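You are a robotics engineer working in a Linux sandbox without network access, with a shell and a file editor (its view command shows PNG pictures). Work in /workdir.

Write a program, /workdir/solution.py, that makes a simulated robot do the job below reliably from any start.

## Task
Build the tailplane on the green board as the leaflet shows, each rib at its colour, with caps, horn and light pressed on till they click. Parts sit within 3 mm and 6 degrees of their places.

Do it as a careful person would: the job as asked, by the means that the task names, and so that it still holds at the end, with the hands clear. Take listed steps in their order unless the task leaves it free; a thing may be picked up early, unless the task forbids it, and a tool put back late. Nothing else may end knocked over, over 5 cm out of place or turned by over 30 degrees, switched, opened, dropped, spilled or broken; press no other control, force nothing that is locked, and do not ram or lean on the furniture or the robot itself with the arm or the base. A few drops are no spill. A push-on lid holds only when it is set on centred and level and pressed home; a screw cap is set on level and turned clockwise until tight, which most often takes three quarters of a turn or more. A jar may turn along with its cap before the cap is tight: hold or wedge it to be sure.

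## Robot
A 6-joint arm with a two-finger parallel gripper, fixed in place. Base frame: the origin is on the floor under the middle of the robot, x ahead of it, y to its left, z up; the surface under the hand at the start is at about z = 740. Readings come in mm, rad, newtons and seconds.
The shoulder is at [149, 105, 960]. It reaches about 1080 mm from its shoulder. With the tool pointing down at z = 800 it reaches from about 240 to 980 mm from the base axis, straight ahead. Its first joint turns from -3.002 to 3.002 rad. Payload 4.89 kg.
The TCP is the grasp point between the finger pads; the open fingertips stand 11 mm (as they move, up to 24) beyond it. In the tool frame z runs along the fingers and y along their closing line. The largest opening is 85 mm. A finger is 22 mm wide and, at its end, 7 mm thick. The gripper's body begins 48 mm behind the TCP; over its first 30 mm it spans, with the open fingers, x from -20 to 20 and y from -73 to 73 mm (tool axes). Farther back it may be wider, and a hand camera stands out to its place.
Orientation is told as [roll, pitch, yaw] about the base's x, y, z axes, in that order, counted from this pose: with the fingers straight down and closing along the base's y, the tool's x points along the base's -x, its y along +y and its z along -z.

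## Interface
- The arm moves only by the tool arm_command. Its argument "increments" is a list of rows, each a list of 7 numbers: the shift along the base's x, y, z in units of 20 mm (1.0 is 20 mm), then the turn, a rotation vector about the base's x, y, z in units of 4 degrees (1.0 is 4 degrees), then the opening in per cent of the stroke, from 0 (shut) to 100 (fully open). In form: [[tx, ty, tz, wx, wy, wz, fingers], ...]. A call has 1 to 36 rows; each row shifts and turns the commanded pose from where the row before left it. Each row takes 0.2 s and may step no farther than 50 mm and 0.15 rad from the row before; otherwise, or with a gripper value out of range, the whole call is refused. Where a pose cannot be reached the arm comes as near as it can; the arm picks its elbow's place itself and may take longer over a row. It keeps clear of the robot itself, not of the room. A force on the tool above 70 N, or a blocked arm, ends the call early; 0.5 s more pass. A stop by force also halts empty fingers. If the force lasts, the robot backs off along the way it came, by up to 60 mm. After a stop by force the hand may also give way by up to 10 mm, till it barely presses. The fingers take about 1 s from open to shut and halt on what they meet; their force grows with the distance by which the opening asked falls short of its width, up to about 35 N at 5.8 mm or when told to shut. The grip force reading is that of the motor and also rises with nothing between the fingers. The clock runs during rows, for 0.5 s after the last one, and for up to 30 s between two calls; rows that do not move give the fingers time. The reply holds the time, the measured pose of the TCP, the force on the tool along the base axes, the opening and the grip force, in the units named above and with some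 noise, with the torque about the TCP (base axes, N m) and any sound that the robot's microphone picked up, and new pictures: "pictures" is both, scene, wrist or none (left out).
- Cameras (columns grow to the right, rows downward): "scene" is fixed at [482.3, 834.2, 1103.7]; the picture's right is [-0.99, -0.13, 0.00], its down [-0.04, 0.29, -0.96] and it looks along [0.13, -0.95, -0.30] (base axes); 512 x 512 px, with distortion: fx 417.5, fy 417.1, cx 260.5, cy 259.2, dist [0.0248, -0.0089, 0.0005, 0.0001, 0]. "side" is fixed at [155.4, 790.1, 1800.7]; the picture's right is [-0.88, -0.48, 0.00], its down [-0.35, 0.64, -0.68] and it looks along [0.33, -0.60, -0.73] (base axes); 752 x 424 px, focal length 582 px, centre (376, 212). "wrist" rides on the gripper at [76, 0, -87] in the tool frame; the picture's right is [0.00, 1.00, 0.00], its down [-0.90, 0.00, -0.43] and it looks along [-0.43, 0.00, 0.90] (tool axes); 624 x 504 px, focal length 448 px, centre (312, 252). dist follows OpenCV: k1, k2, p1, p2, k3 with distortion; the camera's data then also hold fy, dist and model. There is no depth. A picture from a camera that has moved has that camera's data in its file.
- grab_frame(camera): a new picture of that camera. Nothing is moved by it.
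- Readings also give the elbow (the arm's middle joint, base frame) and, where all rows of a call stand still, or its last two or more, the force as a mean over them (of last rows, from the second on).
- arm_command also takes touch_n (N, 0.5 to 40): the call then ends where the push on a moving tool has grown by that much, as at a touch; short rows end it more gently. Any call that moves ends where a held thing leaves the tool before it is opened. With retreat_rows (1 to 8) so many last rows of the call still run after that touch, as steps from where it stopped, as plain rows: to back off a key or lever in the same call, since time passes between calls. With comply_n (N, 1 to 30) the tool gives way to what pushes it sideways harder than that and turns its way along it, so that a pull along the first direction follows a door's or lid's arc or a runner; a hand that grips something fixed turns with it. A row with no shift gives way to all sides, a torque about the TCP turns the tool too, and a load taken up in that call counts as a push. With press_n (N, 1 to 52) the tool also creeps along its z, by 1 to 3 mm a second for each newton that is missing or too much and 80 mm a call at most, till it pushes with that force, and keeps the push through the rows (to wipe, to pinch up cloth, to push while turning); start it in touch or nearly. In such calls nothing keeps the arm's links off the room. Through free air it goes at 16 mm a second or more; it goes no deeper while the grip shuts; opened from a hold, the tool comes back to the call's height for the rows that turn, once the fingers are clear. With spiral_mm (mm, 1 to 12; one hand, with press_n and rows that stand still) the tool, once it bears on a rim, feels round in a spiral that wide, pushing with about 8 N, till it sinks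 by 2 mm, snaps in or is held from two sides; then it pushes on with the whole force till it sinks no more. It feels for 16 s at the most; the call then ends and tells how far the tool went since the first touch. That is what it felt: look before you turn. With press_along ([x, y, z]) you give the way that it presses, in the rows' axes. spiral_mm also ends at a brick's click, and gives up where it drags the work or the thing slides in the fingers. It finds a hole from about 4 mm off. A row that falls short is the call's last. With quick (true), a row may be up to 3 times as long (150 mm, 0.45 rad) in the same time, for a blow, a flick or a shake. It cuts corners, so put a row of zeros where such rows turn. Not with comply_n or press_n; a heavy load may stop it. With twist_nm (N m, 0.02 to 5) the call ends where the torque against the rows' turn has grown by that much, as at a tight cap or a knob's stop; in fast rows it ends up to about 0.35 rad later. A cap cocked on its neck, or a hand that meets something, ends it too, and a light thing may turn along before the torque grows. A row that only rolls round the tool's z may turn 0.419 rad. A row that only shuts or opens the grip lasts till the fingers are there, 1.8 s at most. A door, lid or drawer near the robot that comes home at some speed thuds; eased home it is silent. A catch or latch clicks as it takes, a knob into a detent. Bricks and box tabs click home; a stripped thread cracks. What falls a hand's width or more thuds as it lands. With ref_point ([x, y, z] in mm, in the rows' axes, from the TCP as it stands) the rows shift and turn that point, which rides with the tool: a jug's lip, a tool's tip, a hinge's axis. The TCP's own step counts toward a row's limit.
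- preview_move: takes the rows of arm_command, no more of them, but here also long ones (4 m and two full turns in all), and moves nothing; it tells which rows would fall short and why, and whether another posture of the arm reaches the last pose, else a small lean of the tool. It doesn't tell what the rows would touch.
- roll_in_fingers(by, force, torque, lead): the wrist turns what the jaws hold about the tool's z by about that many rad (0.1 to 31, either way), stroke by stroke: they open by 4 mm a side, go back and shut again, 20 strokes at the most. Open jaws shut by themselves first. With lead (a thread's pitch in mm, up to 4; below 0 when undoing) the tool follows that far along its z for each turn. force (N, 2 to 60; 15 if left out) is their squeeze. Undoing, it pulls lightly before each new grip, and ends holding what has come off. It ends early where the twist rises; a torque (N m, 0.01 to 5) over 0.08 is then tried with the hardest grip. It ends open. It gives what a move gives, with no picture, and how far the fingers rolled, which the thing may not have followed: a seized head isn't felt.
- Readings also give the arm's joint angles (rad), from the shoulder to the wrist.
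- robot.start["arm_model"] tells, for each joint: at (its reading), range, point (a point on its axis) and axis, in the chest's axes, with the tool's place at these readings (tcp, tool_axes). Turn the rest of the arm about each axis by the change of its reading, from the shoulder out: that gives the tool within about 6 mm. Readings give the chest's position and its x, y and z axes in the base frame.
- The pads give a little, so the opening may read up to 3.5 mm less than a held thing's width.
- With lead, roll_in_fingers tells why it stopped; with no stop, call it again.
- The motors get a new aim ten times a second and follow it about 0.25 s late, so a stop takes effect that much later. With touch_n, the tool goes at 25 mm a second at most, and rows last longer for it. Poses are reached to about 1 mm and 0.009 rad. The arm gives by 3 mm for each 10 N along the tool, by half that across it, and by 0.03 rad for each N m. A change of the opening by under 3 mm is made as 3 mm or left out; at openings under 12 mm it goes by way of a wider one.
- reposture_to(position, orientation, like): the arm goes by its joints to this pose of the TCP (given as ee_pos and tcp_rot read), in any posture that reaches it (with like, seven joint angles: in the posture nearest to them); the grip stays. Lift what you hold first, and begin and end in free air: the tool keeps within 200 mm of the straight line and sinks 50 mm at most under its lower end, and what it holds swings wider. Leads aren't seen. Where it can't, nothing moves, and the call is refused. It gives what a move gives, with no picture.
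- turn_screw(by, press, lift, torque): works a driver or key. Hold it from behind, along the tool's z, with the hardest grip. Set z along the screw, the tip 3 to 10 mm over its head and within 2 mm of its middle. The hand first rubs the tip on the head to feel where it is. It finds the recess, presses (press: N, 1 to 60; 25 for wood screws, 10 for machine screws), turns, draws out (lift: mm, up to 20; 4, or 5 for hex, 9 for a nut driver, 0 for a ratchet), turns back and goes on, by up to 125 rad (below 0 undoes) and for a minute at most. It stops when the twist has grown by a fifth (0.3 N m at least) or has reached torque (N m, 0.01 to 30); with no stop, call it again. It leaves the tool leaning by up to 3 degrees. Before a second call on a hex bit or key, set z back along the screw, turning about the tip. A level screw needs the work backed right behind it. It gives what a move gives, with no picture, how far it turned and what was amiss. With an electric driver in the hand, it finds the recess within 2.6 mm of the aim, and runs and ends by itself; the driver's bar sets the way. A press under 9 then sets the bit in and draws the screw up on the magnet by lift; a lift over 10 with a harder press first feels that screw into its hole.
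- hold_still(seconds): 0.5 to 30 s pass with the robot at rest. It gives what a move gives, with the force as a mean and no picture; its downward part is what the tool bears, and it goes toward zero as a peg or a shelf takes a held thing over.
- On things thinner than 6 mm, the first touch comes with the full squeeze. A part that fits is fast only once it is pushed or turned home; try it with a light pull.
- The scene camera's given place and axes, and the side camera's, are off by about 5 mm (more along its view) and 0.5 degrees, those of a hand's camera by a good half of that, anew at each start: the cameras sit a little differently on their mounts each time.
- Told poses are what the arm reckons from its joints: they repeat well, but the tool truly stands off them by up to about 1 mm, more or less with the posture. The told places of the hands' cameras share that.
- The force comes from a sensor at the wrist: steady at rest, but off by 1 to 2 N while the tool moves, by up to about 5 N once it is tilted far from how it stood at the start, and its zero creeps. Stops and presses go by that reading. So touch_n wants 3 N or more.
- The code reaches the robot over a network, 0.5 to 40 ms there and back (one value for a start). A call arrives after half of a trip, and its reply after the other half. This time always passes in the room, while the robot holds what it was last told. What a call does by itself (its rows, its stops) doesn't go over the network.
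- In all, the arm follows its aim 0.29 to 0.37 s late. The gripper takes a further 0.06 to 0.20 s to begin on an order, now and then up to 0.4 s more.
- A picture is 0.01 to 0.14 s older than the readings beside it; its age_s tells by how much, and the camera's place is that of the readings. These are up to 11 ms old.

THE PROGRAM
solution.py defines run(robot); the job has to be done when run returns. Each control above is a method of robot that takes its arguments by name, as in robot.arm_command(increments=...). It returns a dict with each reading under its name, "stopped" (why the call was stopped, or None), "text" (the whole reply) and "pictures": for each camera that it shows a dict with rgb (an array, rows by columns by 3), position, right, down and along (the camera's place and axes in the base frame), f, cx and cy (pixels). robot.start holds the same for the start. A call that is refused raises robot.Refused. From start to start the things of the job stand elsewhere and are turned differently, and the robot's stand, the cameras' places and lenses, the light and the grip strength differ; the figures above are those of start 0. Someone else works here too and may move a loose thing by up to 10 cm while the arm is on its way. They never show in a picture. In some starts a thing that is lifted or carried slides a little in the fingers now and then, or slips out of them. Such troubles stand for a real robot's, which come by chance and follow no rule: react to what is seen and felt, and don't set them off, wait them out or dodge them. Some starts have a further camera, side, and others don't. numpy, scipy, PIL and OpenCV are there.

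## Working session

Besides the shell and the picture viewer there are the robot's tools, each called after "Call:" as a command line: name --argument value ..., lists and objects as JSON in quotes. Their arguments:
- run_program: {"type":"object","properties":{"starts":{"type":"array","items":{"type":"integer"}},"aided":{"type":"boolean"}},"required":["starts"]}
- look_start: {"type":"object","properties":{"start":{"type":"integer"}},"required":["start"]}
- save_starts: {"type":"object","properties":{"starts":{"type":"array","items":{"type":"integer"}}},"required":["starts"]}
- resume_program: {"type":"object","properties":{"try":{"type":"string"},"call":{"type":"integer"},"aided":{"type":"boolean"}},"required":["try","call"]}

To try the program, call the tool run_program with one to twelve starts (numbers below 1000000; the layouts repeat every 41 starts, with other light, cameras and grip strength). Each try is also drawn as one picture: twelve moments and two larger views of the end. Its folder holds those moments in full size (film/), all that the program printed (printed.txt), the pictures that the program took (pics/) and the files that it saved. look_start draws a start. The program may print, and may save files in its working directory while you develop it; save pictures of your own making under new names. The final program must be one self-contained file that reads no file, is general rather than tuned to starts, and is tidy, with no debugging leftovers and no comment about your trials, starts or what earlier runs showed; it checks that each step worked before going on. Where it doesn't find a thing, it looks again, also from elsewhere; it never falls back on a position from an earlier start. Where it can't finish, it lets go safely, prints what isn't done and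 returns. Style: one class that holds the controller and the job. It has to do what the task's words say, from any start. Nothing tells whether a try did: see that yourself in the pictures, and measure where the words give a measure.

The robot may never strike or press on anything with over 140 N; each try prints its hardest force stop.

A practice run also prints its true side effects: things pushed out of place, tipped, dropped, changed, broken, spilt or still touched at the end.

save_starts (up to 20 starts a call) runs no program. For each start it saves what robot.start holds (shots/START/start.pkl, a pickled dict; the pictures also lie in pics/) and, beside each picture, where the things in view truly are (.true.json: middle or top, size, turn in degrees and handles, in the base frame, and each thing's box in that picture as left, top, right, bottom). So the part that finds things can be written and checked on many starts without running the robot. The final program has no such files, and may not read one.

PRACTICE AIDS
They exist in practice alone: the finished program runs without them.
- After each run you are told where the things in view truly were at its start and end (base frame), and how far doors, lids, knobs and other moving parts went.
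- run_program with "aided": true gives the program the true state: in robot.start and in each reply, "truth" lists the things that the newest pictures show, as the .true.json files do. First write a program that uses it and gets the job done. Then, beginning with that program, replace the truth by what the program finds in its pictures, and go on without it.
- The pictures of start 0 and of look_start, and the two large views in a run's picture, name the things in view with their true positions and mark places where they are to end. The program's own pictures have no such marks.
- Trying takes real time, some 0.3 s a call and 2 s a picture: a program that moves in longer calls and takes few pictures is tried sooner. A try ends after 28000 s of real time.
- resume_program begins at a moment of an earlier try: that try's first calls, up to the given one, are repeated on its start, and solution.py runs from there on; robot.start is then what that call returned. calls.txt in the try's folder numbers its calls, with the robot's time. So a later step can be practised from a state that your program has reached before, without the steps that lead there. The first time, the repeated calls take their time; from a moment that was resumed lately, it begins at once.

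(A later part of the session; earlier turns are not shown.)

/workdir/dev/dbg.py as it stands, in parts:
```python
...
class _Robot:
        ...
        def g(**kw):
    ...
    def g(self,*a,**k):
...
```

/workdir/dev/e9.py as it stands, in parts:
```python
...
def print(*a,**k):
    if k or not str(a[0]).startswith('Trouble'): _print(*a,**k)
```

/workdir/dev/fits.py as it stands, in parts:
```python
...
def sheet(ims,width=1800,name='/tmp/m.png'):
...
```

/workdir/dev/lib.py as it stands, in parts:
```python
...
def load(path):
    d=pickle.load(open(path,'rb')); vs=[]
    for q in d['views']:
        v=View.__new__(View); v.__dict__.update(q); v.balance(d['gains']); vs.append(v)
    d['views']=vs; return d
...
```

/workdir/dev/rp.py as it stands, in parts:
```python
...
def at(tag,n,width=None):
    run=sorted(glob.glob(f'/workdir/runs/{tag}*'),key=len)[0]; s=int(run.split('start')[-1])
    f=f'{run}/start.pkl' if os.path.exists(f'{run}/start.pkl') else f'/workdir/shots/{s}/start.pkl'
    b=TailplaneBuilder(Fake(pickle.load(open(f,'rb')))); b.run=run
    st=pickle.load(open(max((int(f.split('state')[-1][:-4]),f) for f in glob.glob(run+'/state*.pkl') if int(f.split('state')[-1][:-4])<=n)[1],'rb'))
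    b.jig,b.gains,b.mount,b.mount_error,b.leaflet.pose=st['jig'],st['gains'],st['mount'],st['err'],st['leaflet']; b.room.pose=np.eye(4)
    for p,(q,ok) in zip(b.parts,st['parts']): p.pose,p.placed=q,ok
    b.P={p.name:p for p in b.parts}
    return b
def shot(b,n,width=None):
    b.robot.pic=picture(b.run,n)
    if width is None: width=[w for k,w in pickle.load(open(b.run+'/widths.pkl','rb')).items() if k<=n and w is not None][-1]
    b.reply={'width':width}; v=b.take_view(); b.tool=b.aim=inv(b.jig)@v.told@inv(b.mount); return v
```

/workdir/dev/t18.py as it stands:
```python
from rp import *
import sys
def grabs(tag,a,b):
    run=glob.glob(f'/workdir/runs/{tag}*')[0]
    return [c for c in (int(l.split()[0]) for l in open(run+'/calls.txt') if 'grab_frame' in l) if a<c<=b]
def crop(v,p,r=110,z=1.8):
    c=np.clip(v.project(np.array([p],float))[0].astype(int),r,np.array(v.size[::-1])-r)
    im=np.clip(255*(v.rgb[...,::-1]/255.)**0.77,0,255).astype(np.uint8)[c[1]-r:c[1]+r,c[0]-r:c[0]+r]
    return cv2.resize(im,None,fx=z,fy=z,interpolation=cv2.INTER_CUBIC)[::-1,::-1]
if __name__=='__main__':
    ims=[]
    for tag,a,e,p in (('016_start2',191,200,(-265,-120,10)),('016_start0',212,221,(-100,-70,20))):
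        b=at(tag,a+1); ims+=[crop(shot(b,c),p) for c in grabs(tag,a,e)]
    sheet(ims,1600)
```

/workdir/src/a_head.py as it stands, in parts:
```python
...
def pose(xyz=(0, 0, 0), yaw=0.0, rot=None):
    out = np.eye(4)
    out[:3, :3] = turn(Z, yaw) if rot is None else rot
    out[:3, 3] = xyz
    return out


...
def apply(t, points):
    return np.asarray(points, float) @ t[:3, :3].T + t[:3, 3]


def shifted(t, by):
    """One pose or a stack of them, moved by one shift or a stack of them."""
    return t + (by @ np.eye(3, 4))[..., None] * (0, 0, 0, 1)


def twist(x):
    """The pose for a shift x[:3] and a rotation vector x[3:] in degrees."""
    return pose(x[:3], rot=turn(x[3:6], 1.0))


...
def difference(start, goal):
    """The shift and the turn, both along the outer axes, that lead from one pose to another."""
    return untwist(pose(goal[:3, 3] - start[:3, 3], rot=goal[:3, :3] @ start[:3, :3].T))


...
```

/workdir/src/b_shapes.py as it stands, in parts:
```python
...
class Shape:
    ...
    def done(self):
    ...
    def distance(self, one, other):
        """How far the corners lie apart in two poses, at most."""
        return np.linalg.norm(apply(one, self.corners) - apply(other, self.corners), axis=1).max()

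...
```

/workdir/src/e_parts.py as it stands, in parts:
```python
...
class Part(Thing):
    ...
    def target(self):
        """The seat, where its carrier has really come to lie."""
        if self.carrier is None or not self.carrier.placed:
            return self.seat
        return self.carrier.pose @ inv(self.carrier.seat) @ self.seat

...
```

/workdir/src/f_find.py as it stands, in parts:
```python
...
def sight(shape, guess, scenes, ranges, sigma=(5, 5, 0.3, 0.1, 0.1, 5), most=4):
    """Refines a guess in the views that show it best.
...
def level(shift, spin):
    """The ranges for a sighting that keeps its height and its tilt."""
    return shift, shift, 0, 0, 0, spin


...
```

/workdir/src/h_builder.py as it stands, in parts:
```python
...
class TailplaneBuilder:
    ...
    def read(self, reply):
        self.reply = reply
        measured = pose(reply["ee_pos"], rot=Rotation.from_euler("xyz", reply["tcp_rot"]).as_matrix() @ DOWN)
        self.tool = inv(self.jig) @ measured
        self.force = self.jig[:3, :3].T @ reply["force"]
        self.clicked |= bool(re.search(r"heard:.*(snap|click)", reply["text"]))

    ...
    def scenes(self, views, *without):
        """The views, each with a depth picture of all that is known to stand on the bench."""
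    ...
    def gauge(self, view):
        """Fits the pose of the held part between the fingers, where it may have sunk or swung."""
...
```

```bash
cd /workdir; awk '/== elevator/{f=1} f' runs/035_start46/log.txt | cut -c1-170 | grep -E "elevator|gauge|lower|plan|offset|#[0-9]* \{" | head -40; grep -h "misfit elevator" runs/035_start46/log.txt; awk '/== root block/{f=1} f' runs/035_start49/log.txt | cut -c1-190 | head -50
```

```text
== elevator (after #231, t=469)
   plan cost 9.7 w 48 open 62 tip [ 5.  -1.2  6. ] lean 20 20  goal [  0. -85.  16.   0.   0.   0.] 0.6s
   #240 gauge sup 0.88 col 1.00 [-0.1 -0.6 -0.2 -0.   0.1  0.1] +- [0.1 0.1 0.1 0.4 0.  0.1] w 48.3 0.4s
   offset board sup 0.80 col 1.00 [ 0.1 -0.1  0.   0.  -0.   0.2]
      #244 {'touch_n': 9} tcp [ -2.1 -85.3  42.1] F [-0.1 -1.7  5.1] T [2. 3. 8.] w 48.3  
   lower drop 0 short 0.3 off [-0.1  0.4  0.3 -0.1 -0.2 -0.1]
   #252 misfit elevator         2.6 [ 1.   0.4  0.8  0.1 -0.1  0. ] 3 !!
   #260 misfit elevator         1.5 [0. 0. 0. 0. 0. 0.] 4 
   plan cost 1.8 w 16 open 30 tip [0. 0. 4.] lean 0 0  goal [-102.  -85.   28.    0.    0.  -30.] 0.5s
   #270 gauge sup 0.52 col 1.00 [-0.5 -0.3 -0.1  0.1 -0.  -0. ] +- [0.3 0.3 0.5 0.5 0.3 0.8] w 15.7 0.3s
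   offset root bracket sup 0.89 col 0.76 [-0.1 -0.3 -0.  -0.   0.   0. ]
      #273 {'touch_n': 9} tcp [-101.9  -84.6   57.8] F [-0.4 -1.6  8.3] T [13. -4.  2.] w 15.7  
   lower drop 0 short 1.1 off [ 0.5  0.6  1.1  0.3 -0.2 -0.2]
      #274 {'press_n': 22} tcp [-102.6  -84.1   56.3] F [-1.2 -4.8 22. ] T [-3. -2.  3.] w 15.7  heard: snap
   plan cost 1.7 w 16 open 30 tip [0. 0. 4.] lean 0 0  goal [102. -85.  28.   0.   0.  30.] 0.4s
   #286 gauge sup 0.49 col 1.00 [ 0.2 -0.1  1.7  0.   0.1  0. ] +- [0.7 0.3 1.  0.7 2.7 0.7] w 16.0 0.2s
   offset tip bracket sup 0.57 col 0.83 [-0.   0.4  0.  -0.   0.   0. ]
      #289 {'touch_n': 9} tcp [102.  -84.8  57.9] F [-0.8 -1.6  5. ] T [14. -8.  2.] w 16.0  
   lower drop 0 short -0.3 off [ 0.2 -0.1 -0.3  0.2 -0.3  0.2]
      #290 {'press_n': 22} tcp [102.5 -83.5  56.8] F [-1.6 -3.5 20.5] T [ 7. -8.  4.] w 15.7  
      #296 {'touch_n': 5} tcp [101.9 -85.   67.3] F [-0.8 -0.8  1.9] T [ 14. -13.   2.] w 0.0 stopped in row 7: touch 
      #297 {'press_n': 25} tcp [102.2 -83.8  65.4] F [-2.4 -4.1 23.7] T [  0. -10.   4.] w 0.0  heard: snap
   #305 misfit elevator         2.4 [ 1.1 -0.2 -0.1 -0.4  0.2 -0. ] 3 
   plan cost 14.7 w 10 open 24 tip [100.    0.    6.5] lean 20 20  goal [  0.  35.  30.   0.   0. 180.] 0.7s
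   #315 gauge sup 0.68 col 1.00 [ 0.1 -0.3  0.   0.   0.  -0. ] +- [0.3 0.1 0.5 0.5 0.3 0.2] w 9.9 0.2s
   offset board sup 0.81 col 1.00 [ 0.1  0.2  0.   0.  -0.  -0. ]
      #318 {'touch_n': 9} tcp [-91.3  35.9  60.6] F [-1.3 -0.6  5.2] T [ -6. -22.   3.] w 9.9  
   lower drop 0 short 0.6 off [ 0.3  0.7  0.8  0.1 -0.1  0.2]
   plan cost 5.2 w 10 open 24 tip [-95.    0.    3.5] lean 0 0  goal [  0. -35.  30.   0.   0.   0.] 0.3s
   #329 gauge sup 0.64 col 1.00 [-0.2 -0.4 -0.1  0.   0.   0.1] +- [0.2 0.1 0.5 0.5 0.3 0.1] w 9.9 0.2s
   offset board sup 0.82 col 1.00 [-0.3  0.1  0.   0.  -0.   0.1]
      #332 {'touch_n': 9} tcp [-95.2 -34.7  58.3] F [-0.4 -0.7  3.3] T [ 1. -1.  4.] w 9.9  
   lower drop 0 short -0.0 off [-0.  -0.1  0.1 -0.  -0.1 -0.1]
   #340 misfit elevator         1.8 [ 1.2  0.2  0.8  0.7 -0.2  0.1] 3 
   plan cost 12.5 w 12 open 26 tip [0. 0. 3.] lean 0 0  goal [ 0.  84.3 14.   0.   0.  -5.8] 0.7s
   #349 gauge sup 0.62 col 1.00 [-0.  -0.5 -0.4  0.   0.1  0.1] +- [0.8 0.1 0.4 0.5 0.3 0.1] w 11.5 0.3s
   offset board sup 0.64 col 1.00 [-0.4  0.5  0.1  0.   0.  -0. ]
      #352 {'touch_n': 9} tcp [-0.5 85.  40.2] F [ 0.  -1.2  1.1] T [12. -9.  3.] w 11.5  
   lower drop 0 short -0.6 off [-0.  -0.3 -0.6  0.1  0.   0.1]
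   #360 misfit elevator         2.2 [ 1.4 -0.3 -0.  -0.6  0.1 -0.1] 3 
   #252 misfit elevator         2.6 [ 1.   0.4  0.8  0.1 -0.1  0. ] 3 !!
   #260 misfit elevator         1.5 [0. 0. 0. 0. 0. 0.] 4 
   #305 misfit elevator         2.4 [ 1.1 -0.2 -0.1 -0.4  0.2 -0. ] 3 
   #340 misfit elevator         1.8 [ 1.2  0.2  0.8  0.7 -0.2  0.1] 3 
   #360 misfit elevator         2.2 [ 1.4 -0.3 -0.  -0.6  0.1 -0.1] 3 
   #407 misfit elevator         3.2 [ 2.9  0.2  1.   1.9 -0.1  0.3] 3 !!
== root block (after #258, t=555)
   !! #258 next_carry: there is no way to grip the root block 
   !! #258 take: there is no way to grip the root block 
   #258 shove root block
      #259 {} tcp [-372.7  207.6   73.8] F [ 1.7 -0.   1.7] T [-15.   5.  20.] w 0.0  
      #260 {} tcp [-372.8  207.9   68.4] F [1.1 0.3 1.3] T [-15.   1.  15.] w 0.0  
      #261 {'touch_n': 4} tcp [-372.6  208.4   28.9] F [1.  0.1 1.4] T [-13.  -1.  13.] w 0.0  
      #262 {'touch_n': 14} tcp [-302.   118.4   29.1] F [1.1 0.5 1. ] T [-14.   1.  13.] w 0.0  
      #263 {} tcp [-303.7  120.1   30.6] F [1.6 0.1 0.7] T [-7.  5. 17.] w 0.0  
      #264 {} tcp [-303.1  120.5  106.5] F [1.  0.3 0.6] T [-8. -1. 14.] w 0.0  
   find_again root block [-313.7  155.2   -1.9]
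   #270 locate root block        0.91 [-303.  272.    5.] up [0.0, -0.0, 1.0] yaw -153 1s
== root block (after #270, t=594)
   !! #270 next_carry: there is no way to grip the root block 
   !! #270 take: there is no way to grip the root block 
   #270 shove root block
      #271 {} tcp [-325.4  232.6   69.6] F [0.9 0.8 1.5] T [-20.  -3.  14.] w 0.0  
      #272 {} tcp [-326.6  232.6   65.6] F [1.1 0.8 1.7] T [-24.   0.  16.] w 0.0  
      #273 {'touch_n': 4} tcp [-326.6  232.7   40.1] F [1.2 0.1 1.7] T [-17.   2.  18.] w 0.0 stopped in row 7: touch 
      #274 {'touch_n': 14} tcp [-313.1  122.4   38.3] F [1.1 0.4 0.6] T [-8.  0. 13.] w 0.0  
      #275 {} tcp [-315.1  125.9   38.9] F [0.9 0.4 0.9] T [-11.  -1.  13.] w 0.0  
      #276 {} tcp [-314.8  125.8  105. ] F [1.4 0.1 0.8] T [-8.  4. 15.] w 0.0  
   find_again root block [-296.1  216.5    5. ]
   #278 locate root block        0.89 [-303.  272.    5.] up [0.0, -0.0, 1.0] yaw -153 1s
== root block (after #278, t=625)
   !! #278 next_carry: there is no way to grip the root block 
   !! #278 take: there is no way to grip the root block 
   #278 shove root block
      #279 {} tcp [-318.   235.3   64.8] F [1.2 0.2 1. ] T [-11.   2.  15.] w 0.0  
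      #280 {} tcp [-317.9  235.4   59.5] F [1.5 0.7 1.2] T [-19.   4.  19.] w 0.0  
      #281 {'touch_n': 4} tcp [-318.8  235.8   40.5] F [0.8 0.6 1.2] T [-17.  -2.  12.] w 0.0 stopped in row 6: touch 
      #282 {'touch_n': 14} tcp [-285.2  130.3   39.4] F [1.4 0.3 0.9] T [-11.   5.  18.] w 0.0  
      #283 {} tcp [-285.3  133.1   40.4] F [ 1.7 -0.1  0.5] T [-3.  7. 19.] w 0.0  
      #284 {} tcp [-285.3  133.2  107. ] F [1.1 0.1 1.1] T [-11.   0.  12.] w 0.0  
   find_again root block [-286.4  219.5    5. ]
   #286 locate root block        0.88 [-303.  273.    5.] up [0.0, -0.0, 1.0] yaw -153 1s
== root block (after #286, t=653)
   !! #286 next_carry: there is no way to grip the root block 
   !! #286 take: there is no way to grip the root block 
   #286 shove root block
      #287 {} tcp [-332.7  231.8   61.1] F [1.3 0.4 1.5] T [-18.   1.  16.] w 0.0  
      #288 {} tcp [-333.6  231.6   56.2] F [0.9 0.4 1. ] T [-12.   0.  13.] w 0.0  
      #289 {} tcp [-332.1  231.5   56. ] F [0.8 0.6 1. ] T [-13.  -1.  13.] w 0.0  
      #290 {} tcp [-332.9  231.6   56.2] F [1.4 0.3 1.3] T [-13.   3.  18.] w 0.0  
      #291 {'touch_n': 4} tcp [-332.9  231.6   40. ] F [0.9 0.3 1.4] T [-14.  -1.  14.] w 0.0 stopped in row 6: touch 
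      #292 {'touch_n': 14} tcp [-319.8  119.    38. ] F [0.9 1.1 0.9] T [-18.   0.  15.] w 0.0  
      #293 {} tcp [-320.7  121.9   39.2] F [1.1 0.6 0.9] T [-13.   0.  15.] w 0.0  
      #294 {} tcp [-320.7  121.3  102.7] F [1.5 0.2 0.6] T [-5.  6. 16.] w 0.0  
   find_again root block [-295.9  216.7    4.9]
   #296 locate root block        0.89 [-303.  273.    5.] up [0.0, -0.0, 1.0] yaw -153 1s
```

```bash
cd /workdir; grep -E "root block" runs/035_start49/log.txt | head -5 | cut -c1-150; grep -E "^leaflet|calibr" runs/035_start49/log.txt; awk '/== horn/{f=1} f' runs/035_start46/log.txt | cut -c1-170|head -40; awk '/== light/{f=1} /== horn/{f=0} f' runs/035_start46/log.txt | cut -c1-170 | head -30; cd dev; cat > /tmp/t.py <<'E'
from t18 import *
b=at('035_start45',376); ims=[]
for c in grabs('035_start45',375,383):
    v=shot(b,c); ims.append(np.clip(255*(v.rgb[...,::-1]/255.)**0.77,0,255).astype(np.uint8))
sheet(ims,1300)
E
PYTHONPATH=.:$PYTHONPATH python /tmp/t.py
```

```text
   #29 locate root block        0.58 [-349.  200.   -2.] up [-0.0, 1.0, 0.0] yaw -152 7s
== root block (after #258, t=555)
   !! #258 next_carry: there is no way to grip the root block 
   !! #258 take: there is no way to grip the root block 
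   #258 shove root block
calibrated [855.8 -99.7 751.    0.    0.  -89.8] [ 1.2 -1.2  0.6  0.2  0.1  0. ] 0.84
leaflet 0.76 [ -0.2 187.4 -11.8  -0.   -0.   -8.3]
== horn (after #379, t=785)
   plan cost 0.5 w 6 open 20 tip [ 0.   0.  10.5] lean 0 1  goal [-49.6 -87.1  28.1  -0.4   0.5  89.9] 0.9s
   #381 confirm sup 0.81 col 1.00 [ 0.1  1.1 -0.  -0.  -0.   0.6]
   #386 took w 6.1
   #388 gauge sup 0.31 col 1.00 [-0.5 -0.  -0.1 -0.  -0.   0. ] +- [0.3 0.5 0.5 0.5 0.3 0.8] w 6.1 0.2s
   offset elevator sup 0.77 col 1.00 [ 0.2 -0.1 -0.  -0.  -0.   0.1]
      #391 {'touch_n': 9} tcp [-49.1 -88.   62.6] F [-0.7 -0.3  4.4] T [ 7. -7.  1.] w 6.1  
   lower drop 0 short 0.2 off [ 0.3  0.4  0.2  0.3 -0.1  0. ]
      #392 {'press_n': 22} tcp [-48.8 -87.6  62.3] F [-1.3 -1.8 22. ] T [-1. -4.  2.] w 6.1  
   #393 push [22] clicked False
      #398 {'touch_n': 5} tcp [-49.9 -87.   84.2] F [-0.3 -0.2  2. ] T [ 2. -6.  4.] w 0.0 stopped in row 7: touch 
      #399 {'press_n': 25} tcp [-49.2 -86.3  82.3] F [-3.4 -2.2 24.3] T [-9. -7.  4.] w 0.0  heard: snap
   #400 push (25, 38, 51) clicked True
   #401 tamp (25, 38, 51) clicked True
   #407 misfit main spar        1.5 [ 0.3 -0.1  0.1 -0.  -0.   0. ] 3 
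   #407 misfit black rib        2.2 [-0.6  0.1  0.6  0.   0.9  0. ] 3 
   #407 misfit root bracket     1.9 [ 0.7 -0.1 -0.   0.  -0.1  0.1] 3 
   #407 misfit elevator         3.2 [ 2.9  0.2  1.   1.9 -0.1  0.3] 3 !!
   #407 misfit front stringer   2.3 [ 0.1  0.7  0.1  1.  -0.1  0. ] 3 
   check 5s
end #409 cpu 114
== light (after #360, t=750)
   plan cost 4.6 w 18 open 32 tip [1.7 1.  6. ] lean 10 10  goal [178.    7.8  36.    0.    0.  -30. ] 0.4s
   #362 confirm sup 0.89 col 1.00 [ 0.   0.9 -0.   0.  -0.   0.1]
   #367 took w 17.9
   #369 gauge sup 0.85 col 1.00 [ 0.  -0.9  0.3  0.3 -0.1 -0.1] +- [0.8 0.2 1.  0.9 2.6 1. ] w 17.9 0.3s
   offset tip block sup 0.60 col 1.00 [0.3 0.2 0.  0.  0.  0. ]
      #372 {'touch_n': 9} tcp [176.6   8.8  70.3] F [-0.4  0.1  1.2] T [ 1. -9.  2.] w 17.9 stopped in row 6: touch 
      #373 {} tcp [176.6   8.8  70.3] F [-0.8 -0.8  4.6] T [-4. -7.  2.] w 17.9  
      #374 {} tcp [176.6   8.9  70.3] F [-1.5 -1.5  8.1] T [ -8. -10.   2.] w 17.9  
      #375 {} tcp [176.7   8.9  69.9] F [-1.5 -2.4 11. ] T [-9. -7.  2.] w 17.9  
      #376 {} tcp [176.8   9.   66.2] F [-1.  -2.1  7.7] T [-6. -1.  3.] w 17.9  heard: snap
   lower drop 0 short -0.8 off [ 0.4  0.4 -0.8  0.3 -0.2  0. ]
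   #377 push [22] clicked True
```

View /tmp/m.png

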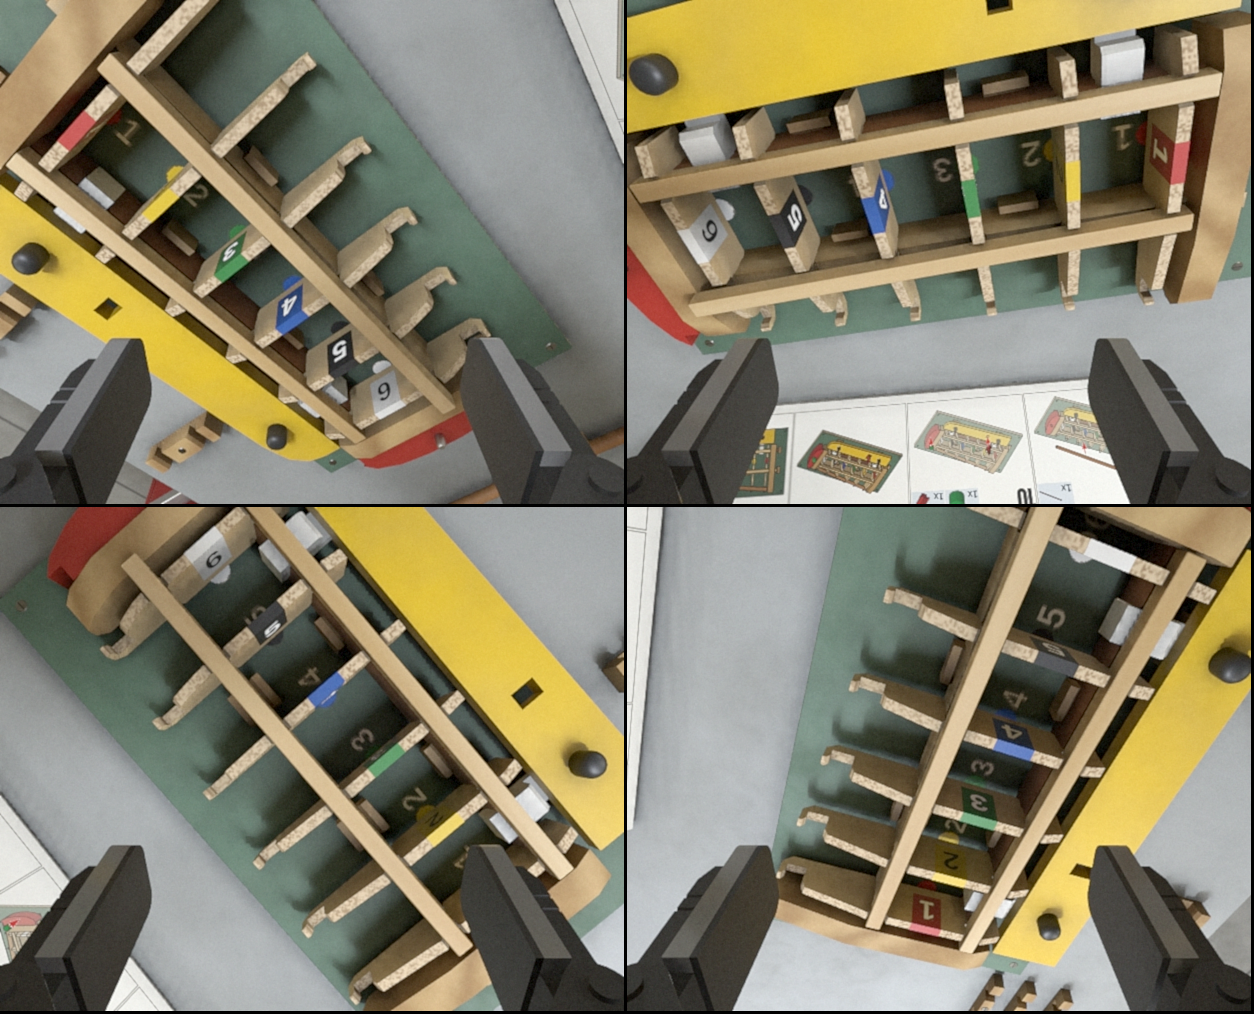

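```bash
cd /workdir/dev; cat > /tmp/t.py <<'E'
from t19 import *
from t18 import grabs
for a,m,e in ((367,375,383),(395,403,411),(445,453,461)):
    b=at('035_start45',e+1); p=b.P['front stringer']
    wide=[shot(b,c) for c in grabs('035_start45',a,m)][-3:]; close=[shot(b,c) for c in grabs('035_start45',m,e)]
    for name,views in (('wide',wide),('close',close),('all',wide+close)):
        sc=b.scenes(views,p); seat=p.seat
        fl=sight(p.shape,seat,sc,level(1.5,1),(1,1,.4,1.5,.3,1.5))
        print(name,'flush %.2f'%fl.merit,difference(seat,fl.pose).round(1),end=' ')
        for up in (3,9):
            s=sight(p.shape,shifted(seat,Z*up),sc,(3,0,4,0,2.5),(3,3,4,3,3,3)); print('| %.2f'%s.merit,difference(seat,s.pose).round(1),end=' ')
        s=sight(p.shape,twist(np.array([2,0,0,0,-2,0.]))@shifted(seat,5*Z),sc,(1,1,1),(3,3,4,3,3,3)); print('| true %.2f'%s.merit,difference(seat,s.pose).round(1))
E
PYTHONPATH=.:$PYTHONPATH python /tmp/t.py; sed -n 236,308p ../src/c_vision.py; cd ..; for d in runs/02[3-9]* runs/03[1-5]*; do echo -n "$(basename $d | cut -c1-3,10-) $(grep 'misfit elevator' $d/log.txt | tail -1 | sed 's/.*\[//; s/\].*//' | awk '{print $1}'); "; done; grep -n "def elevator_shape" -A16 src/b_shapes.py
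```

```text
wide flush 0.26 [ 0.   1.6  0.1 -0.2 -0.1  0.3] | 0.50 [ 0.3  1.2  5.   5.6 -2.2  0. ] | 0.51 [ 0.4  1.2  5.1  5.8 -2.2  0.1] | true 0.51 [ 0.4  1.3  5.   5.8 -2.2  0. ]
close flush 0.32 [ 0.1 -0.9  0.2 -0.  -0.1 -0.5] | 0.35 [ 0.4 -0.2  4.8 -0.9 -2.3 -0.2] | 0.35 [ 0.7 -0.1  4.8 -0.8 -2.3 -0.2] | true 0.34 [ 0.7 -0.1  4.8 -0.8 -2.3 -0.2]
all flush 0.32 [ 0.1 -0.9  0.2 -0.  -0.1 -0.5] | 0.35 [ 0.4 -0.2  4.8 -0.9 -2.3 -0.2] | 0.35 [ 0.7 -0.1  4.8 -0.8 -2.3 -0.2] | true 0.34 [ 0.7 -0.1  4.8 -0.8 -2.3 -0.2]
wide flush 0.31 [ 0.1  0.5  0.1 -0.1  0.1 -0. ] | 0.48 [ 0.3  1.3  4.9  4.9 -2.1  0. ] | 0.50 [ 0.4  1.3  5.1  5.5 -2.2  0. ] | true 0.49 [ 0.5  1.3  5.   5.2 -2.1  0. ]
close flush 0.31 [ 0.1 -1.5  0.4 -0.1 -0.2 -0.8] | 0.35 [ 0.6 -0.1  4.9  0.3 -2.3 -0.2] | 0.35 [ 0.6 -0.1  4.9  0.4 -2.3 -0.2] | true 0.36 [ 0.7 -0.1  4.9  0.3 -2.3 -0.2]
all flush 0.31 [ 0.1 -1.5  0.4 -0.1 -0.2 -0.8] | 0.35 [ 0.6 -0.1  4.9  0.3 -2.3 -0.2] | 0.35 [ 0.6 -0.1  4.9  0.4 -2.3 -0.2] | true 0.36 [ 0.7 -0.1  4.9  0.3 -2.3 -0.2]
wide flush 0.27 [ 0.1  1.7  0.1 -0.3 -0.1  0.5] | 0.40 [ 0.2  1.5  4.2  4.9 -2.1  0.2] | 0.42 [ 0.2  1.   5.5  5.2 -2.9 -0.1] | true 0.57 [ 2.3  1.5  4.3  5.  -2.2  0.2]
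close flush 0.34 [ 0.2 -1.3  0.4  0.4 -0.3 -0.6] | 0.38 [ 0.3 -0.3  4.5 -0.6 -2.2 -0. ] | 0.37 [ 0.3 -0.3  4.5 -0.5 -2.2 -0. ] | true 0.36 [ 0.3 -0.3  4.5 -0.5 -2.2 -0. ]
all flush 0.34 [ 0.2 -1.3  0.4  0.4 -0.3 -0.6] | 0.38 [ 0.3 -0.3  4.5 -0.6 -2.2 -0. ] | 0.37 [ 0.3 -0.3  4.5 -0.5 -2.2 -0. ] | true 0.36 [ 0.3 -0.3  4.5 -0.5 -2.2 -0. ]
    spread: np.ndarray
    support: float
    extent: float
    outlines: list


def align(shape, scenes, place, sigma, search=None, start=None, rounds=3):
    """Fits the parameters x of a shape's pose to the edges in some views.

    scenes lists (view, canvas of everything else); place(x, view) is the shape's pose in the
    camera's frame; sigma is how far each parameter may be expected from zero; search maps up to
    three parameters to the range that is combed through first.  The first three parameters are
    shifts; the edges that fix the worse borne out of the first two count for half of the support.
    """
    sigma = np.asarray(sigma, float)
    x = np.zeros(len(sigma)) if start is None else np.array(start, float)

    def trace(most):
        found = [Outline(view, shape, place(x, view), backdrop, most) for view, backdrop in scenes]
        return [o for o in found if len(o.points) > 3]

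    def motion(outline):
        """The pixels of an outline at x and their derivatives."""
        at = [outline.view.pixels(apply(place(x + d, outline.view), outline.points))
              for d in np.vstack([np.zeros(len(x)), 0.01 * np.eye(len(x))])]
        return at[0], np.stack([(p - at[0]) / 0.01 for p in at[1:]], -1)

    keys, ranges = list(search or {}), np.array(list((search or {}).values()), float)
    while keys:
        outlines = trace(400 // len(scenes))
        if not outlines:
            break
        slopes = [motion(o)[1][..., keys] for o in outlines]
        rates = np.percentile(np.linalg.norm(np.vstack(slopes), axis=1), 85, axis=0) + 1e-6
        scale = int(2 ** np.clip(np.ceil(np.log2((rates * ranges).max() / 9)), 0, 3))
        counts = np.clip(np.ceil(rates * ranges / scale), 1, 12).astype(int)
        axes = [np.linspace(-r, r, 2 * n + 1) for r, n in zip(ranges, counts if len(keys) < 4 else [2] * 6)]
        trials = np.array(list(itertools.product(*axes)), np.float32)
        cells = np.mgrid[-16:17, -16:17].reshape(2, -1).T[:, ::-1]
        score = np.zeros(len(trials))
        for outline, slope in zip(outlines, slopes):
            patch = outline.response(scale * cells[None], scale)
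            patch = patch / (patch + 0.2)
            for some in np.array_split(np.arange(len(trials)), len(trials) // 2000 + 1):
                moves = np.int16(np.clip(np.rint(np.float32(slope) @ trials[some].T / scale), -16, 16)) + 16
                score[some] += outline.weights @ np.take_along_axis(patch, moves[:, 1] * 33 + moves[:, 0], 1)
        x[keys] += trials[np.argmax(score * (1 - 0.01 * np.square(trials / ranges).sum(1)))]
        if scale == 1 and (len(keys) < 4 or counts.max() < 3):
            break
        ranges = np.minimum(ranges, 2.0 * ranges / counts) if len(keys) < 4 else 0.55 * ranges

    spread, support, extent, outlines = sigma, 0.0, 0.0, []
    for reach in [3.0] * (rounds - 2) + [2.0, 1.5]:
        outlines = trace(500)
        if not outlines:
            break
        offsets, strength = map(np.concatenate, zip(*[o.measure(reach) for o in outlines]))
        slope = np.vstack([np.einsum("ij,ijk->ik", o.across, motion(o)[1]) for o in outlines])
        weights = np.concatenate([o.weights for o in outlines])
        step = np.zeros(len(x))
        for _ in range(6):
            miss = offsets - slope @ step
            trust = 0.1 * weights * strength / (1 + (miss / (0.4 * reach)) ** 2) ** 2
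            normal = slope.T @ (slope * trust[:, None]) + np.diag(sigma ** -2)
            step = np.linalg.solve(normal, slope.T @ (trust * offsets) - x / sigma ** 2)
        x = x + step
        spread, extent = np.sqrt(np.diag(np.linalg.inv(normal))), weights.sum()
        borne = strength * ramp(np.abs(miss), 1.4, 0.7)
        bearing = weights[:, None] * unit(slope[:, :3])[:, :2] ** 2
        support = (weights @ borne / extent + ((borne @ bearing + 3) / (bearing.sum(0) + 10)).min()) / 2
    return Match(x, spread, support, extent, outlines)


02313 1.7; 02314 1.2; 02315 0.3; 02414 1.; 02516 -0.1; 02517 ; 02518 0.1; 02519 ; 02520 -1.7; 02521 1.1; 02610 0.3; 02616 0.9; 02617 -0.2; 02622 0.7; 02627 1.7; 0268 ; 02716 ; 02816 1.2; 02917 0.6; 02923 1.3; 02924 0.9; 02925 1.2; 02927 0.3; 0298 0.4; 03119 0.1; 03126 -0.1; 03141 1.1; 03142 0.1; 03143 0.9; 03144 0.9; 03242 -0.5; 03342 0.5; 03424 0.9; 03545 0.8; 03546 2.9; 03547 0.5; 03548 -0.3; 03549 ; 03550 -0.4; 167:def elevator_shape():
168-    outline = [(-150, 23), (150, 23), (150, 8.5), (147, -5.5), (135, -16.5), (110, -22), (-150, -30)]
169-    shape = Shape().prism(outline, 2, 0, 12, "yellow")
170-    holes = [circle((s * HINGE_X, 0), 4.3) for s in (-1, 1)]
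171-    holes.append(np.array(oblong((-5.4, 5.4), (-7.9, 7.9))) + SOCKET)
172-    for hole in holes:
173-        shape.mark(hole, 2, 12, 1, "hole").mark(hole, 2, 0, -1, "hole")
174-    return shape.done()
175-
176-
177-def dome_shape(radius, height, crown, flat, material):
178-    """A hollow cylinder whose upper end is rounded over a height of crown, to a top of radius flat."""
179-    arc = np.radians([0, 22, 45, 67, 90])
180-    profile = [(radius, 0)] + [(flat + (radius - flat) * np.cos(a), height - crown + crown * np.sin(a)) for a in arc]
181-    return Shape(1.5).lathe(profile, material).mark(circle((0, 0), 3.8), 2, 0, -1, "hole").done()
182-
183-
```

```bash
cd /workdir/dev; cat > /tmp/t.py <<'E'
from t19 import *
from t18 import grabs
import sys
def fits(b,p,views,most):
    sc=b.scenes(views,p); seat=min((p.target@pose(yaw=y) for y in p.turns),key=lambda s:p.shape.distance(s,p.pose if p.pose is not None else p.seat))
    fl=sight(p.shape,seat,sc,level(1.5,1),(1,1,.4,1.5,.3,1.5),most)
    pr=max((sight(p.shape,shifted(seat,Z*up),sc,(3,0,4,0,800/(p.shape.length+40)),(3,3,4,3,3,3),most) for up in (3,9)),key=lambda s:s.merit)
    ends=[p.shape.middle+s*X*np.ptp(p.shape.corners[:,0])/2 for s in(-1,1)]
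    off=lambda s:max(*np.linalg.norm(apply(s.pose,ends)-apply(seat,ends),axis=1),0.5*np.linalg.norm(difference(seat,s.pose)[3:]))
    return '%.2f/%3.1f %+.2f/%4.1f'%(fl.merit,off(fl),pr.merit-fl.merit,off(pr))
for run in sorted(glob.glob('/workdir/runs/029*')+glob.glob('/workdir/runs/031*')+glob.glob('/workdir/runs/035*')):
    tag=os.path.basename(run); L=open(run+'/log.txt').read().split('\n'); wide=None; done=set()
    states=sorted(int(f.split('state')[-1][:-4]) for f in glob.glob(run+'/state*.pkl'))
    for l in L:
        m=re.match(r'\s+#(\d+) misfit (.{16}) (\S+) \[.*\] (\d) ?',l)
        if not m: continue
        n,name,k=int(m[1]),m[2].strip(),int(m[4])
        if k==3:
            if wide is None or n>wide+30 or 'check' in last: wide=n
        elif name not in done:
            done.add(name); b=at(tag,min(s for s in states if s>=n)); p=b.P[name]
            w=[shot(b,c) for c in grabs(tag,0,wide)[-3:]]; c=[shot(b,c) for c in grabs(tag,0,n)[-4:]]
            print(tag[:3],tag[9:],n,'%-16s'%name,fits(b,p,w,4),'|',fits(b,p,c,4),'|',fits(b,p,w+c,7),flush=True)
        last=L[L.index(l)+1]
E
PYTHONPATH=.:$PYTHONPATH timeout 560 python /tmp/t.py
```

```text
029 27 166 black rib        0.42/0.9 +0.07/ 3.0 | 0.45/0.8 +0.03/ 1.3 | 0.45/0.8 +0.03/ 1.3
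029 27 175 white rib        0.52/0.7 +0.08/ 3.3 | 0.48/1.0 -0.01/ 1.6 | 0.48/1.0 -0.01/ 1.6
031 42 277 black rib        0.51/1.2 +0.07/ 2.5 | 0.59/1.0 +0.05/ 1.2 | 0.59/1.0 +0.05/ 1.2
031 42 286 white rib        0.67/0.6 +0.07/ 2.8 | 0.65/0.6 -0.00/ 0.7 | 0.65/0.6 -0.00/ 0.7
035 45 252 tip bracket      0.58/1.0 +0.10/ 2.5 | 0.54/1.4 -0.05/ 1.5 | 0.54/1.4 -0.05/ 1.5
035 45 383 front stringer   0.30/0.9 +0.21/10.4 | 0.32/2.1 +0.04/10.3 | 0.32/2.1 +0.04/10.3
035 46 260 elevator         0.64/1.6 +0.14/ 2.6 | 0.75/1.5 -0.02/ 1.3 | 0.69/1.5 +0.05/ 2.5
```

```bash
cd /workdir/dev; cat > /tmp/t.py <<'E'
from t18 import *
ims=[cv2.imread(f) for f in sorted(glob.glob('/workdir/runs/035_start46/fits/38[18]*'))+sorted(glob.glob('/workdir/runs/035_start47/fits/*gauge_horn*'))]
b=at('035_start46',409); v=shot(b,388); ims.append(np.clip(255*(v.rgb[...,::-1]/255.)**0.77,0,255).astype(np.uint8))
sheet(ims,1300)
E
PYTHONPATH=.:$PYTHONPATH python /tmp/t.py; cd ..; for d in runs/029* runs/031* runs/035*; do awk '/== horn/{f=1} f' $d/log.txt | grep -m1 gauge | cut -c1-90; done
```

```text
   #428 gauge sup 0.64 col 1.00 [ 0.1 -0.1  1.   0.1 -1.7 -0. ] +- [0.7 0.3 1.3 0.6 1.  0.
   #423 gauge sup 0.59 col 1.00 [-1.3 -0.4  2.1  0.1 -0.5  0.1] +- [0.6 0.2 1.  0.8 0.7 0.
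   #383 gauge sup 0.69 col 1.00 [-1.1  0.   1.9  0.1 -1.6 -0. ] +- [0.7 0.1 0.9 0.8 0.5 0.
   #381 gauge sup 0.64 col 1.00 [-0.2 -0.2 -0.1  0.  -0.  -0.1] +- [0.3 0.2 0.4 0.5 0.3 0.
   #418 gauge sup 0.57 col 1.00 [-2.5  0.4  2.5 -0.1 -0.4 -0.1] +- [0.6 0.1 0.9 0.8 0.8 0.
   #400 gauge sup 0.68 col 1.00 [-0.8  0.1  1.8 -0.  -1.3  0.1] +- [0.6 0.1 0.8 0.8 0.5 0.
   #408 gauge sup 0.59 col 1.00 [-1.5 -0.1  1.8  0.1 -0.5 -0.5] +- [0.6 0.2 0.9 0.8 0.7 0.
   #390 gauge sup 0.64 col 1.00 [-0.   0.1  0.7 -0.  -1.7  0. ] +- [0.7 0.3 1.2 0.7 1.1 0.
   #398 gauge sup 0.70 col 1.00 [-0.4  0.4 -0.1 -0.  -0.   0.6] +- [0.2 0.2 0.3 0.5 0.3 0.
   #524 gauge sup 0.54 col 1.00 [-0.1 -0.   1.1  0.  -1.2  0.3] +- [0.7 0.1 0.9 0.6 0.5 0.
   #438 gauge sup 0.50 col 1.00 [ 0.1 -0.1  1.2  0.1 -2.2 -0. ] +- [0.7 0.3 1.1 0.7 1.  0.
   #408 gauge sup 0.60 col 1.00 [ 0.1 -0.1  0.9  0.1 -1.2  0.1] +- [0.8 0.3 1.  0.7 0.5 0.
   #440 gauge sup 0.62 col 1.00 [ 0.1 -0.1  1.5  0.1 -2.5 -0.1] +- [0.7 0.3 1.  0.6 0.9 0.
   #388 gauge sup 0.31 col 1.00 [-0.5 -0.  -0.1 -0.  -0.   0. ] +- [0.3 0.5 0.5 0.5 0.3 0.
   #432 gauge sup 0.58 col 1.00 [ 0.4  0.1  0.2 -0.   0.1  0.1] +- [0.3 0.2 0.4 0.4 0.3 0.
   #389 gauge sup 0.56 col 1.00 [-0.1 -0.  -0.5 -0.  -0.3  0.1] +- [0.6 0.2 0.9 0.6 0.8 0.
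   #449 gauge sup 0.70 col 1.00 [-0.1 -0.3  0.6  0.1 -1.2  0. ] +- [0.5 0.1 0.7 0.6 0.5 0.
```

View /tmp/m.png

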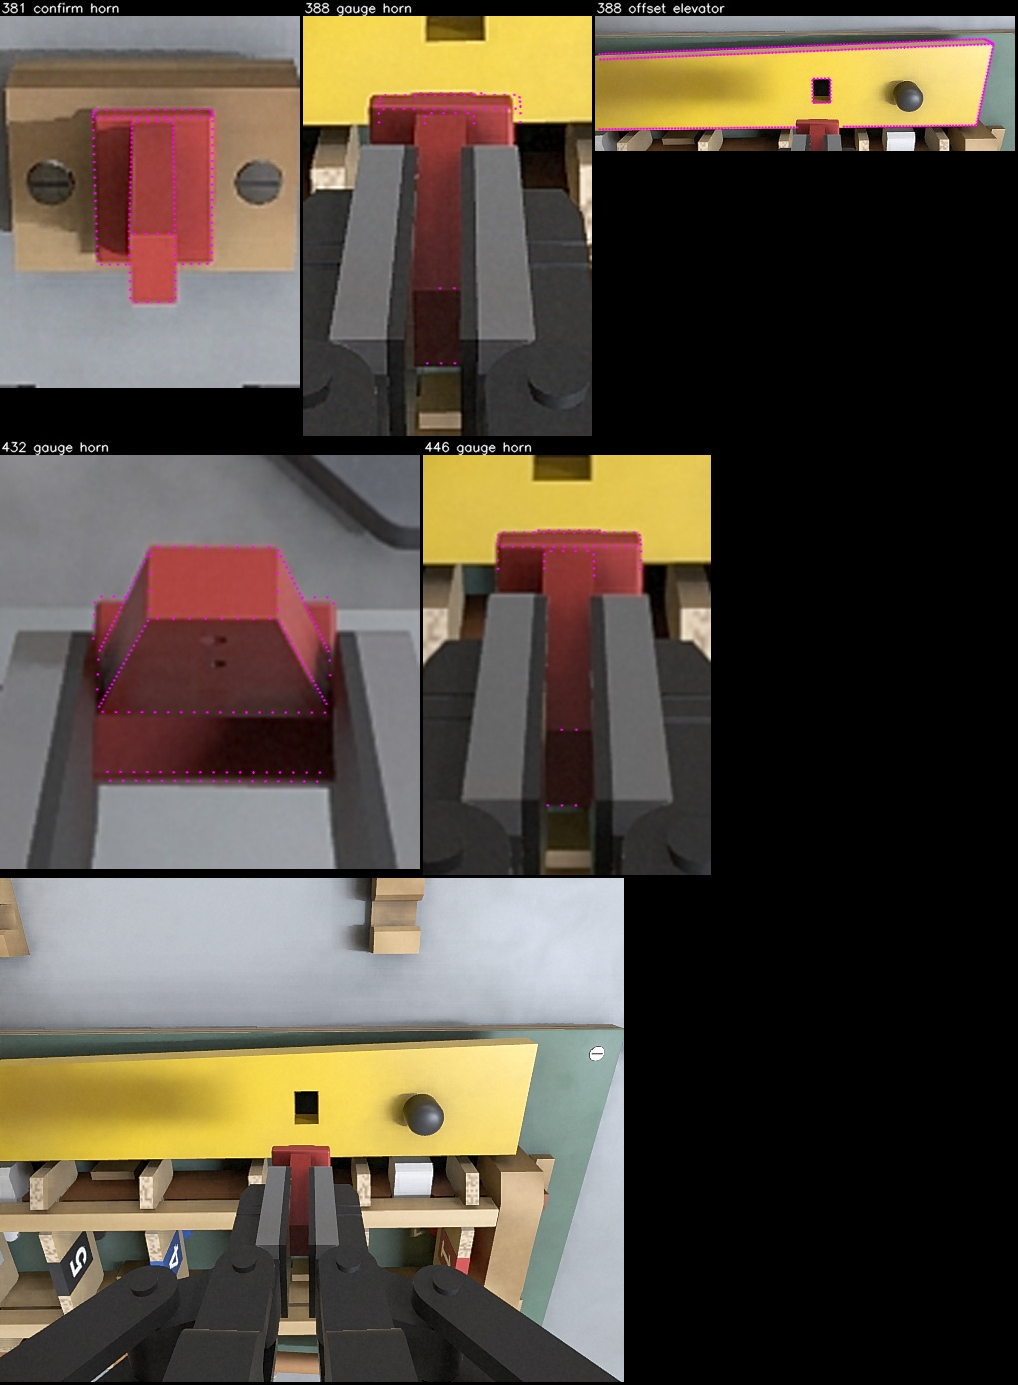

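```bash
cd /workdir/dev; cat > /tmp/t.py <<'E'
from t18 import *
import lib
b=at('035_start46',380); v=shot(b,388); g=pickle.load(open(b.run+'/gauges.pkl','rb'))[-1]; b.held=b.P['horn']; b.in_hand=g[2]
al=lib.align
def a2(*a,**k):
    m=al(*a,**k); print(a[4],m.x.round(1),round(m.support,2),m.spread.round(1)); return m
lib.align=a2
b.gauge(v)
b.in_hand=pose(-0.8*Y)@g[2]; print(); b.gauge(v)
E
PYTHONPATH=.:$PYTHONPATH python /tmp/t.py; sed -n 160,232p ../src/c_vision.py
```

```text
{0: 1.5, 1: 1, 5: 1.5} [-0.4 -0.  -0.1 -0.   0.   0.1] 0.4 [0.3 0.4 0.5 0.5 0.3 0.7]
{0: 1.5, 2: 2.5, 4: 4} [-0.  -0.1 -0.7  0.  -0.1  0. ] 0.39 [0.7 0.3 0.9 0.7 0.8 0.6]
{0: 1.5, 2: 2.5, 4: 4} [-0.  -0.1 -0.7  0.  -0.1  0. ] 0.39 [0.7 0.3 0.9 0.7 0.8 0.6]
{0: 3, 1: 1, 2: 4, 4: 4, 5: 1.5} [ 0.1 -0.5 -0.9  0.2 -0.1 -0.1] 0.67 [0.9 0.3 1.3 0.9 1.  0.9]
{0: 12, 2: 10, 4: 20} [ 0.7 -0.3 -1.7  0.4 -0.6 -0.3] 0.71 [1.2 0.3 1.6 0.9 1.2 0.9]

{0: 1.5, 1: 1, 5: 1.5} [-0.4  0.  -0.1 -0.   0.   0. ] 0.5 [0.3 0.3 0.5 0.5 0.3 0.7]
{0: 1.5, 2: 2.5, 4: 4} [-0.1  0.1 -0.7 -0.1 -0.   0. ] 0.51 [0.6 0.2 0.9 0.6 0.8 0.6]
{0: 1.5, 2: 2.5, 4: 4} [ 0.   0.1 -0.1 -0.  -0.9  0. ] 0.5 [0.7 0.3 1.4 0.7 1.8 0.7]
{0: 3, 1: 1, 2: 4, 4: 4, 5: 1.5} [-0.2 -0.5 -0.5 -0.   0.1  0.2] 0.51 [1.  0.1 1.4 0.6 1.1 0.7]
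{0: 12, 2: 10, 4: 20} [-0.  -0.4 -0.8 -0.2 -0.1  0.1] 0.54 [1.3 0.1 1.7 0.6 1.3 0.7]
def sample(image, pixels, border=0):
    maps = pixels.astype(np.float32)
    return cv2.remap(image, maps[..., 0], maps[..., 1], cv2.INTER_LINEAR, borderValue=border)


def ramp(value, zero, one):
    return np.clip((value - zero) / (one - zero), 0, 1)


class Outline:
    """The edge points of a shape that a view should show, and the step expected at each."""

    def __init__(self, view, shape, place, backdrop, most=500):
        self.view = view
        self.canvas = canvas = Canvas(view, backdrop).draw(shape, place, SELF)
        points = apply(place, shape.points)
        rays = unit(points)
        facing = [np.einsum("ij,ij->i", n @ place[:3, :3].T, rays) for n in (shape.side1, shape.side2)]
        rim = (facing[0] < 0) != (facing[1] < 0)
        crease = shape.sharp & (np.maximum(*facing) < 0)
        pixels = view.pixels(points)
        within = np.all((pixels > 5) & (pixels < np.array(view.size[::-1]) - 6), axis=1)
        ids = np.flatnonzero((rim | crease) & within & (points[:, 2] > 20))
        col, row = np.round(pixels[ids]).astype(int).T
        farthest = cv2.erode(canvas.nearness, np.ones((3, 3)))[row, col]
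        ids = ids[(farthest * (points[ids, 2] - 0.6) < 1) & ~view.hand[row, col]]
        along = view.pixels(points[ids] + 0.5 * shape.tangents[ids] @ place[:3, :3].T) - pixels[ids]
        extent = 2 * np.linalg.norm(along, axis=1) * shape.lengths[ids]
        if len(ids) > most:
            keep = np.random.default_rng(0).choice(len(ids), most, replace=False)
            ids, along, extent = ids[keep], along[keep], extent[keep] * len(ids) / most
        self.points = shape.points[ids]
        self.pixels = pixels[ids]
        self.along = unit(along)
        self.across = self.along[:, ::-1] * (1, -1)
        sides = [tuple(np.round(self.pixels + s * self.across).astype(int).T[::-1]) for s in (2.0, -2.0)]
        ahead, behind = (canvas.material[side] for side in sides)
        shading = canvas.light[sides[0]] - canvas.light[sides[1]]
        shaded = (ahead == behind) & (np.abs(shading) > 40)
        step = TONES[ahead] - TONES[behind]
        strength = np.linalg.norm(step[:, 1:], axis=1)
        self.coloured = ramp(strength, 0.1, 0.25) * (ahead != HOLE) * (behind != HOLE)
        self.colour_step = unit(step[:, 1:])
        dark = np.isin(ahead, (BLACK, HOLE)) != np.isin(behind, (BLACK, HOLE))
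        self.bright_step = np.sign(step[:, 0]) * dark + np.sign(shading) * shaded
        self.distinct = (ahead != behind)
        self.weights = np.minimum(extent, 30) * np.select([self.distinct, shaded], [1.0, 0.6], 0.2)

    def response(self, offsets, scale):
        """How much the picture looks like each edge at the given offsets from it."""
        gx, gy = (sample(g, (self.pixels[:, None] + offsets) / scale) for g in self.view.slopes(scale))
        slope = gx * self.across[:, None, :1] + gy * self.across[:, None, 1:]
        colour = np.maximum(np.einsum("ijk,ik->ij", slope[..., 1:], self.colour_step), 0)
        sign = self.bright_step[:, None]
        bright = np.where(sign == 0, np.abs(slope[..., 0]), np.maximum(slope[..., 0] * sign, 0))
        share = self.coloured[:, None]
        return share * colour * 2.0 + (1 - 0.8 * share) * bright

    def measure(self, reach):
        """The offset of the likeliest edge across each point, and how strong that edge is."""
        steps = np.arange(-reach - 0.5, reach + 0.51, 0.5)
        line = steps[None, :, None] * self.across[:, None]
        profile = np.mean([self.response(line + s * self.along[:, None], 1) for s in (-1, 0, 1)], 0)
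        left, mid, right = profile[:, :-2], profile[:, 1:-1], profile[:, 2:]
        peaks = (mid >= left) & (mid > right)
        merit = peaks * mid / (mid + 0.15) * np.exp(-0.5 * (steps[1:-1] / (0.6 * reach)) ** 2)
        best = np.arange(len(profile)), merit.argmax(1)
        bend = np.minimum(left[best] - 2 * mid[best] + right[best], -1e-6)
        fine = np.clip(0.5 * (left[best] - right[best]) / bend, -1, 1)
        return steps[1:-1][best[1]] + 0.5 * fine, ramp(mid[best], 0.02, 0.12) * peaks[best]


@dataclass
```

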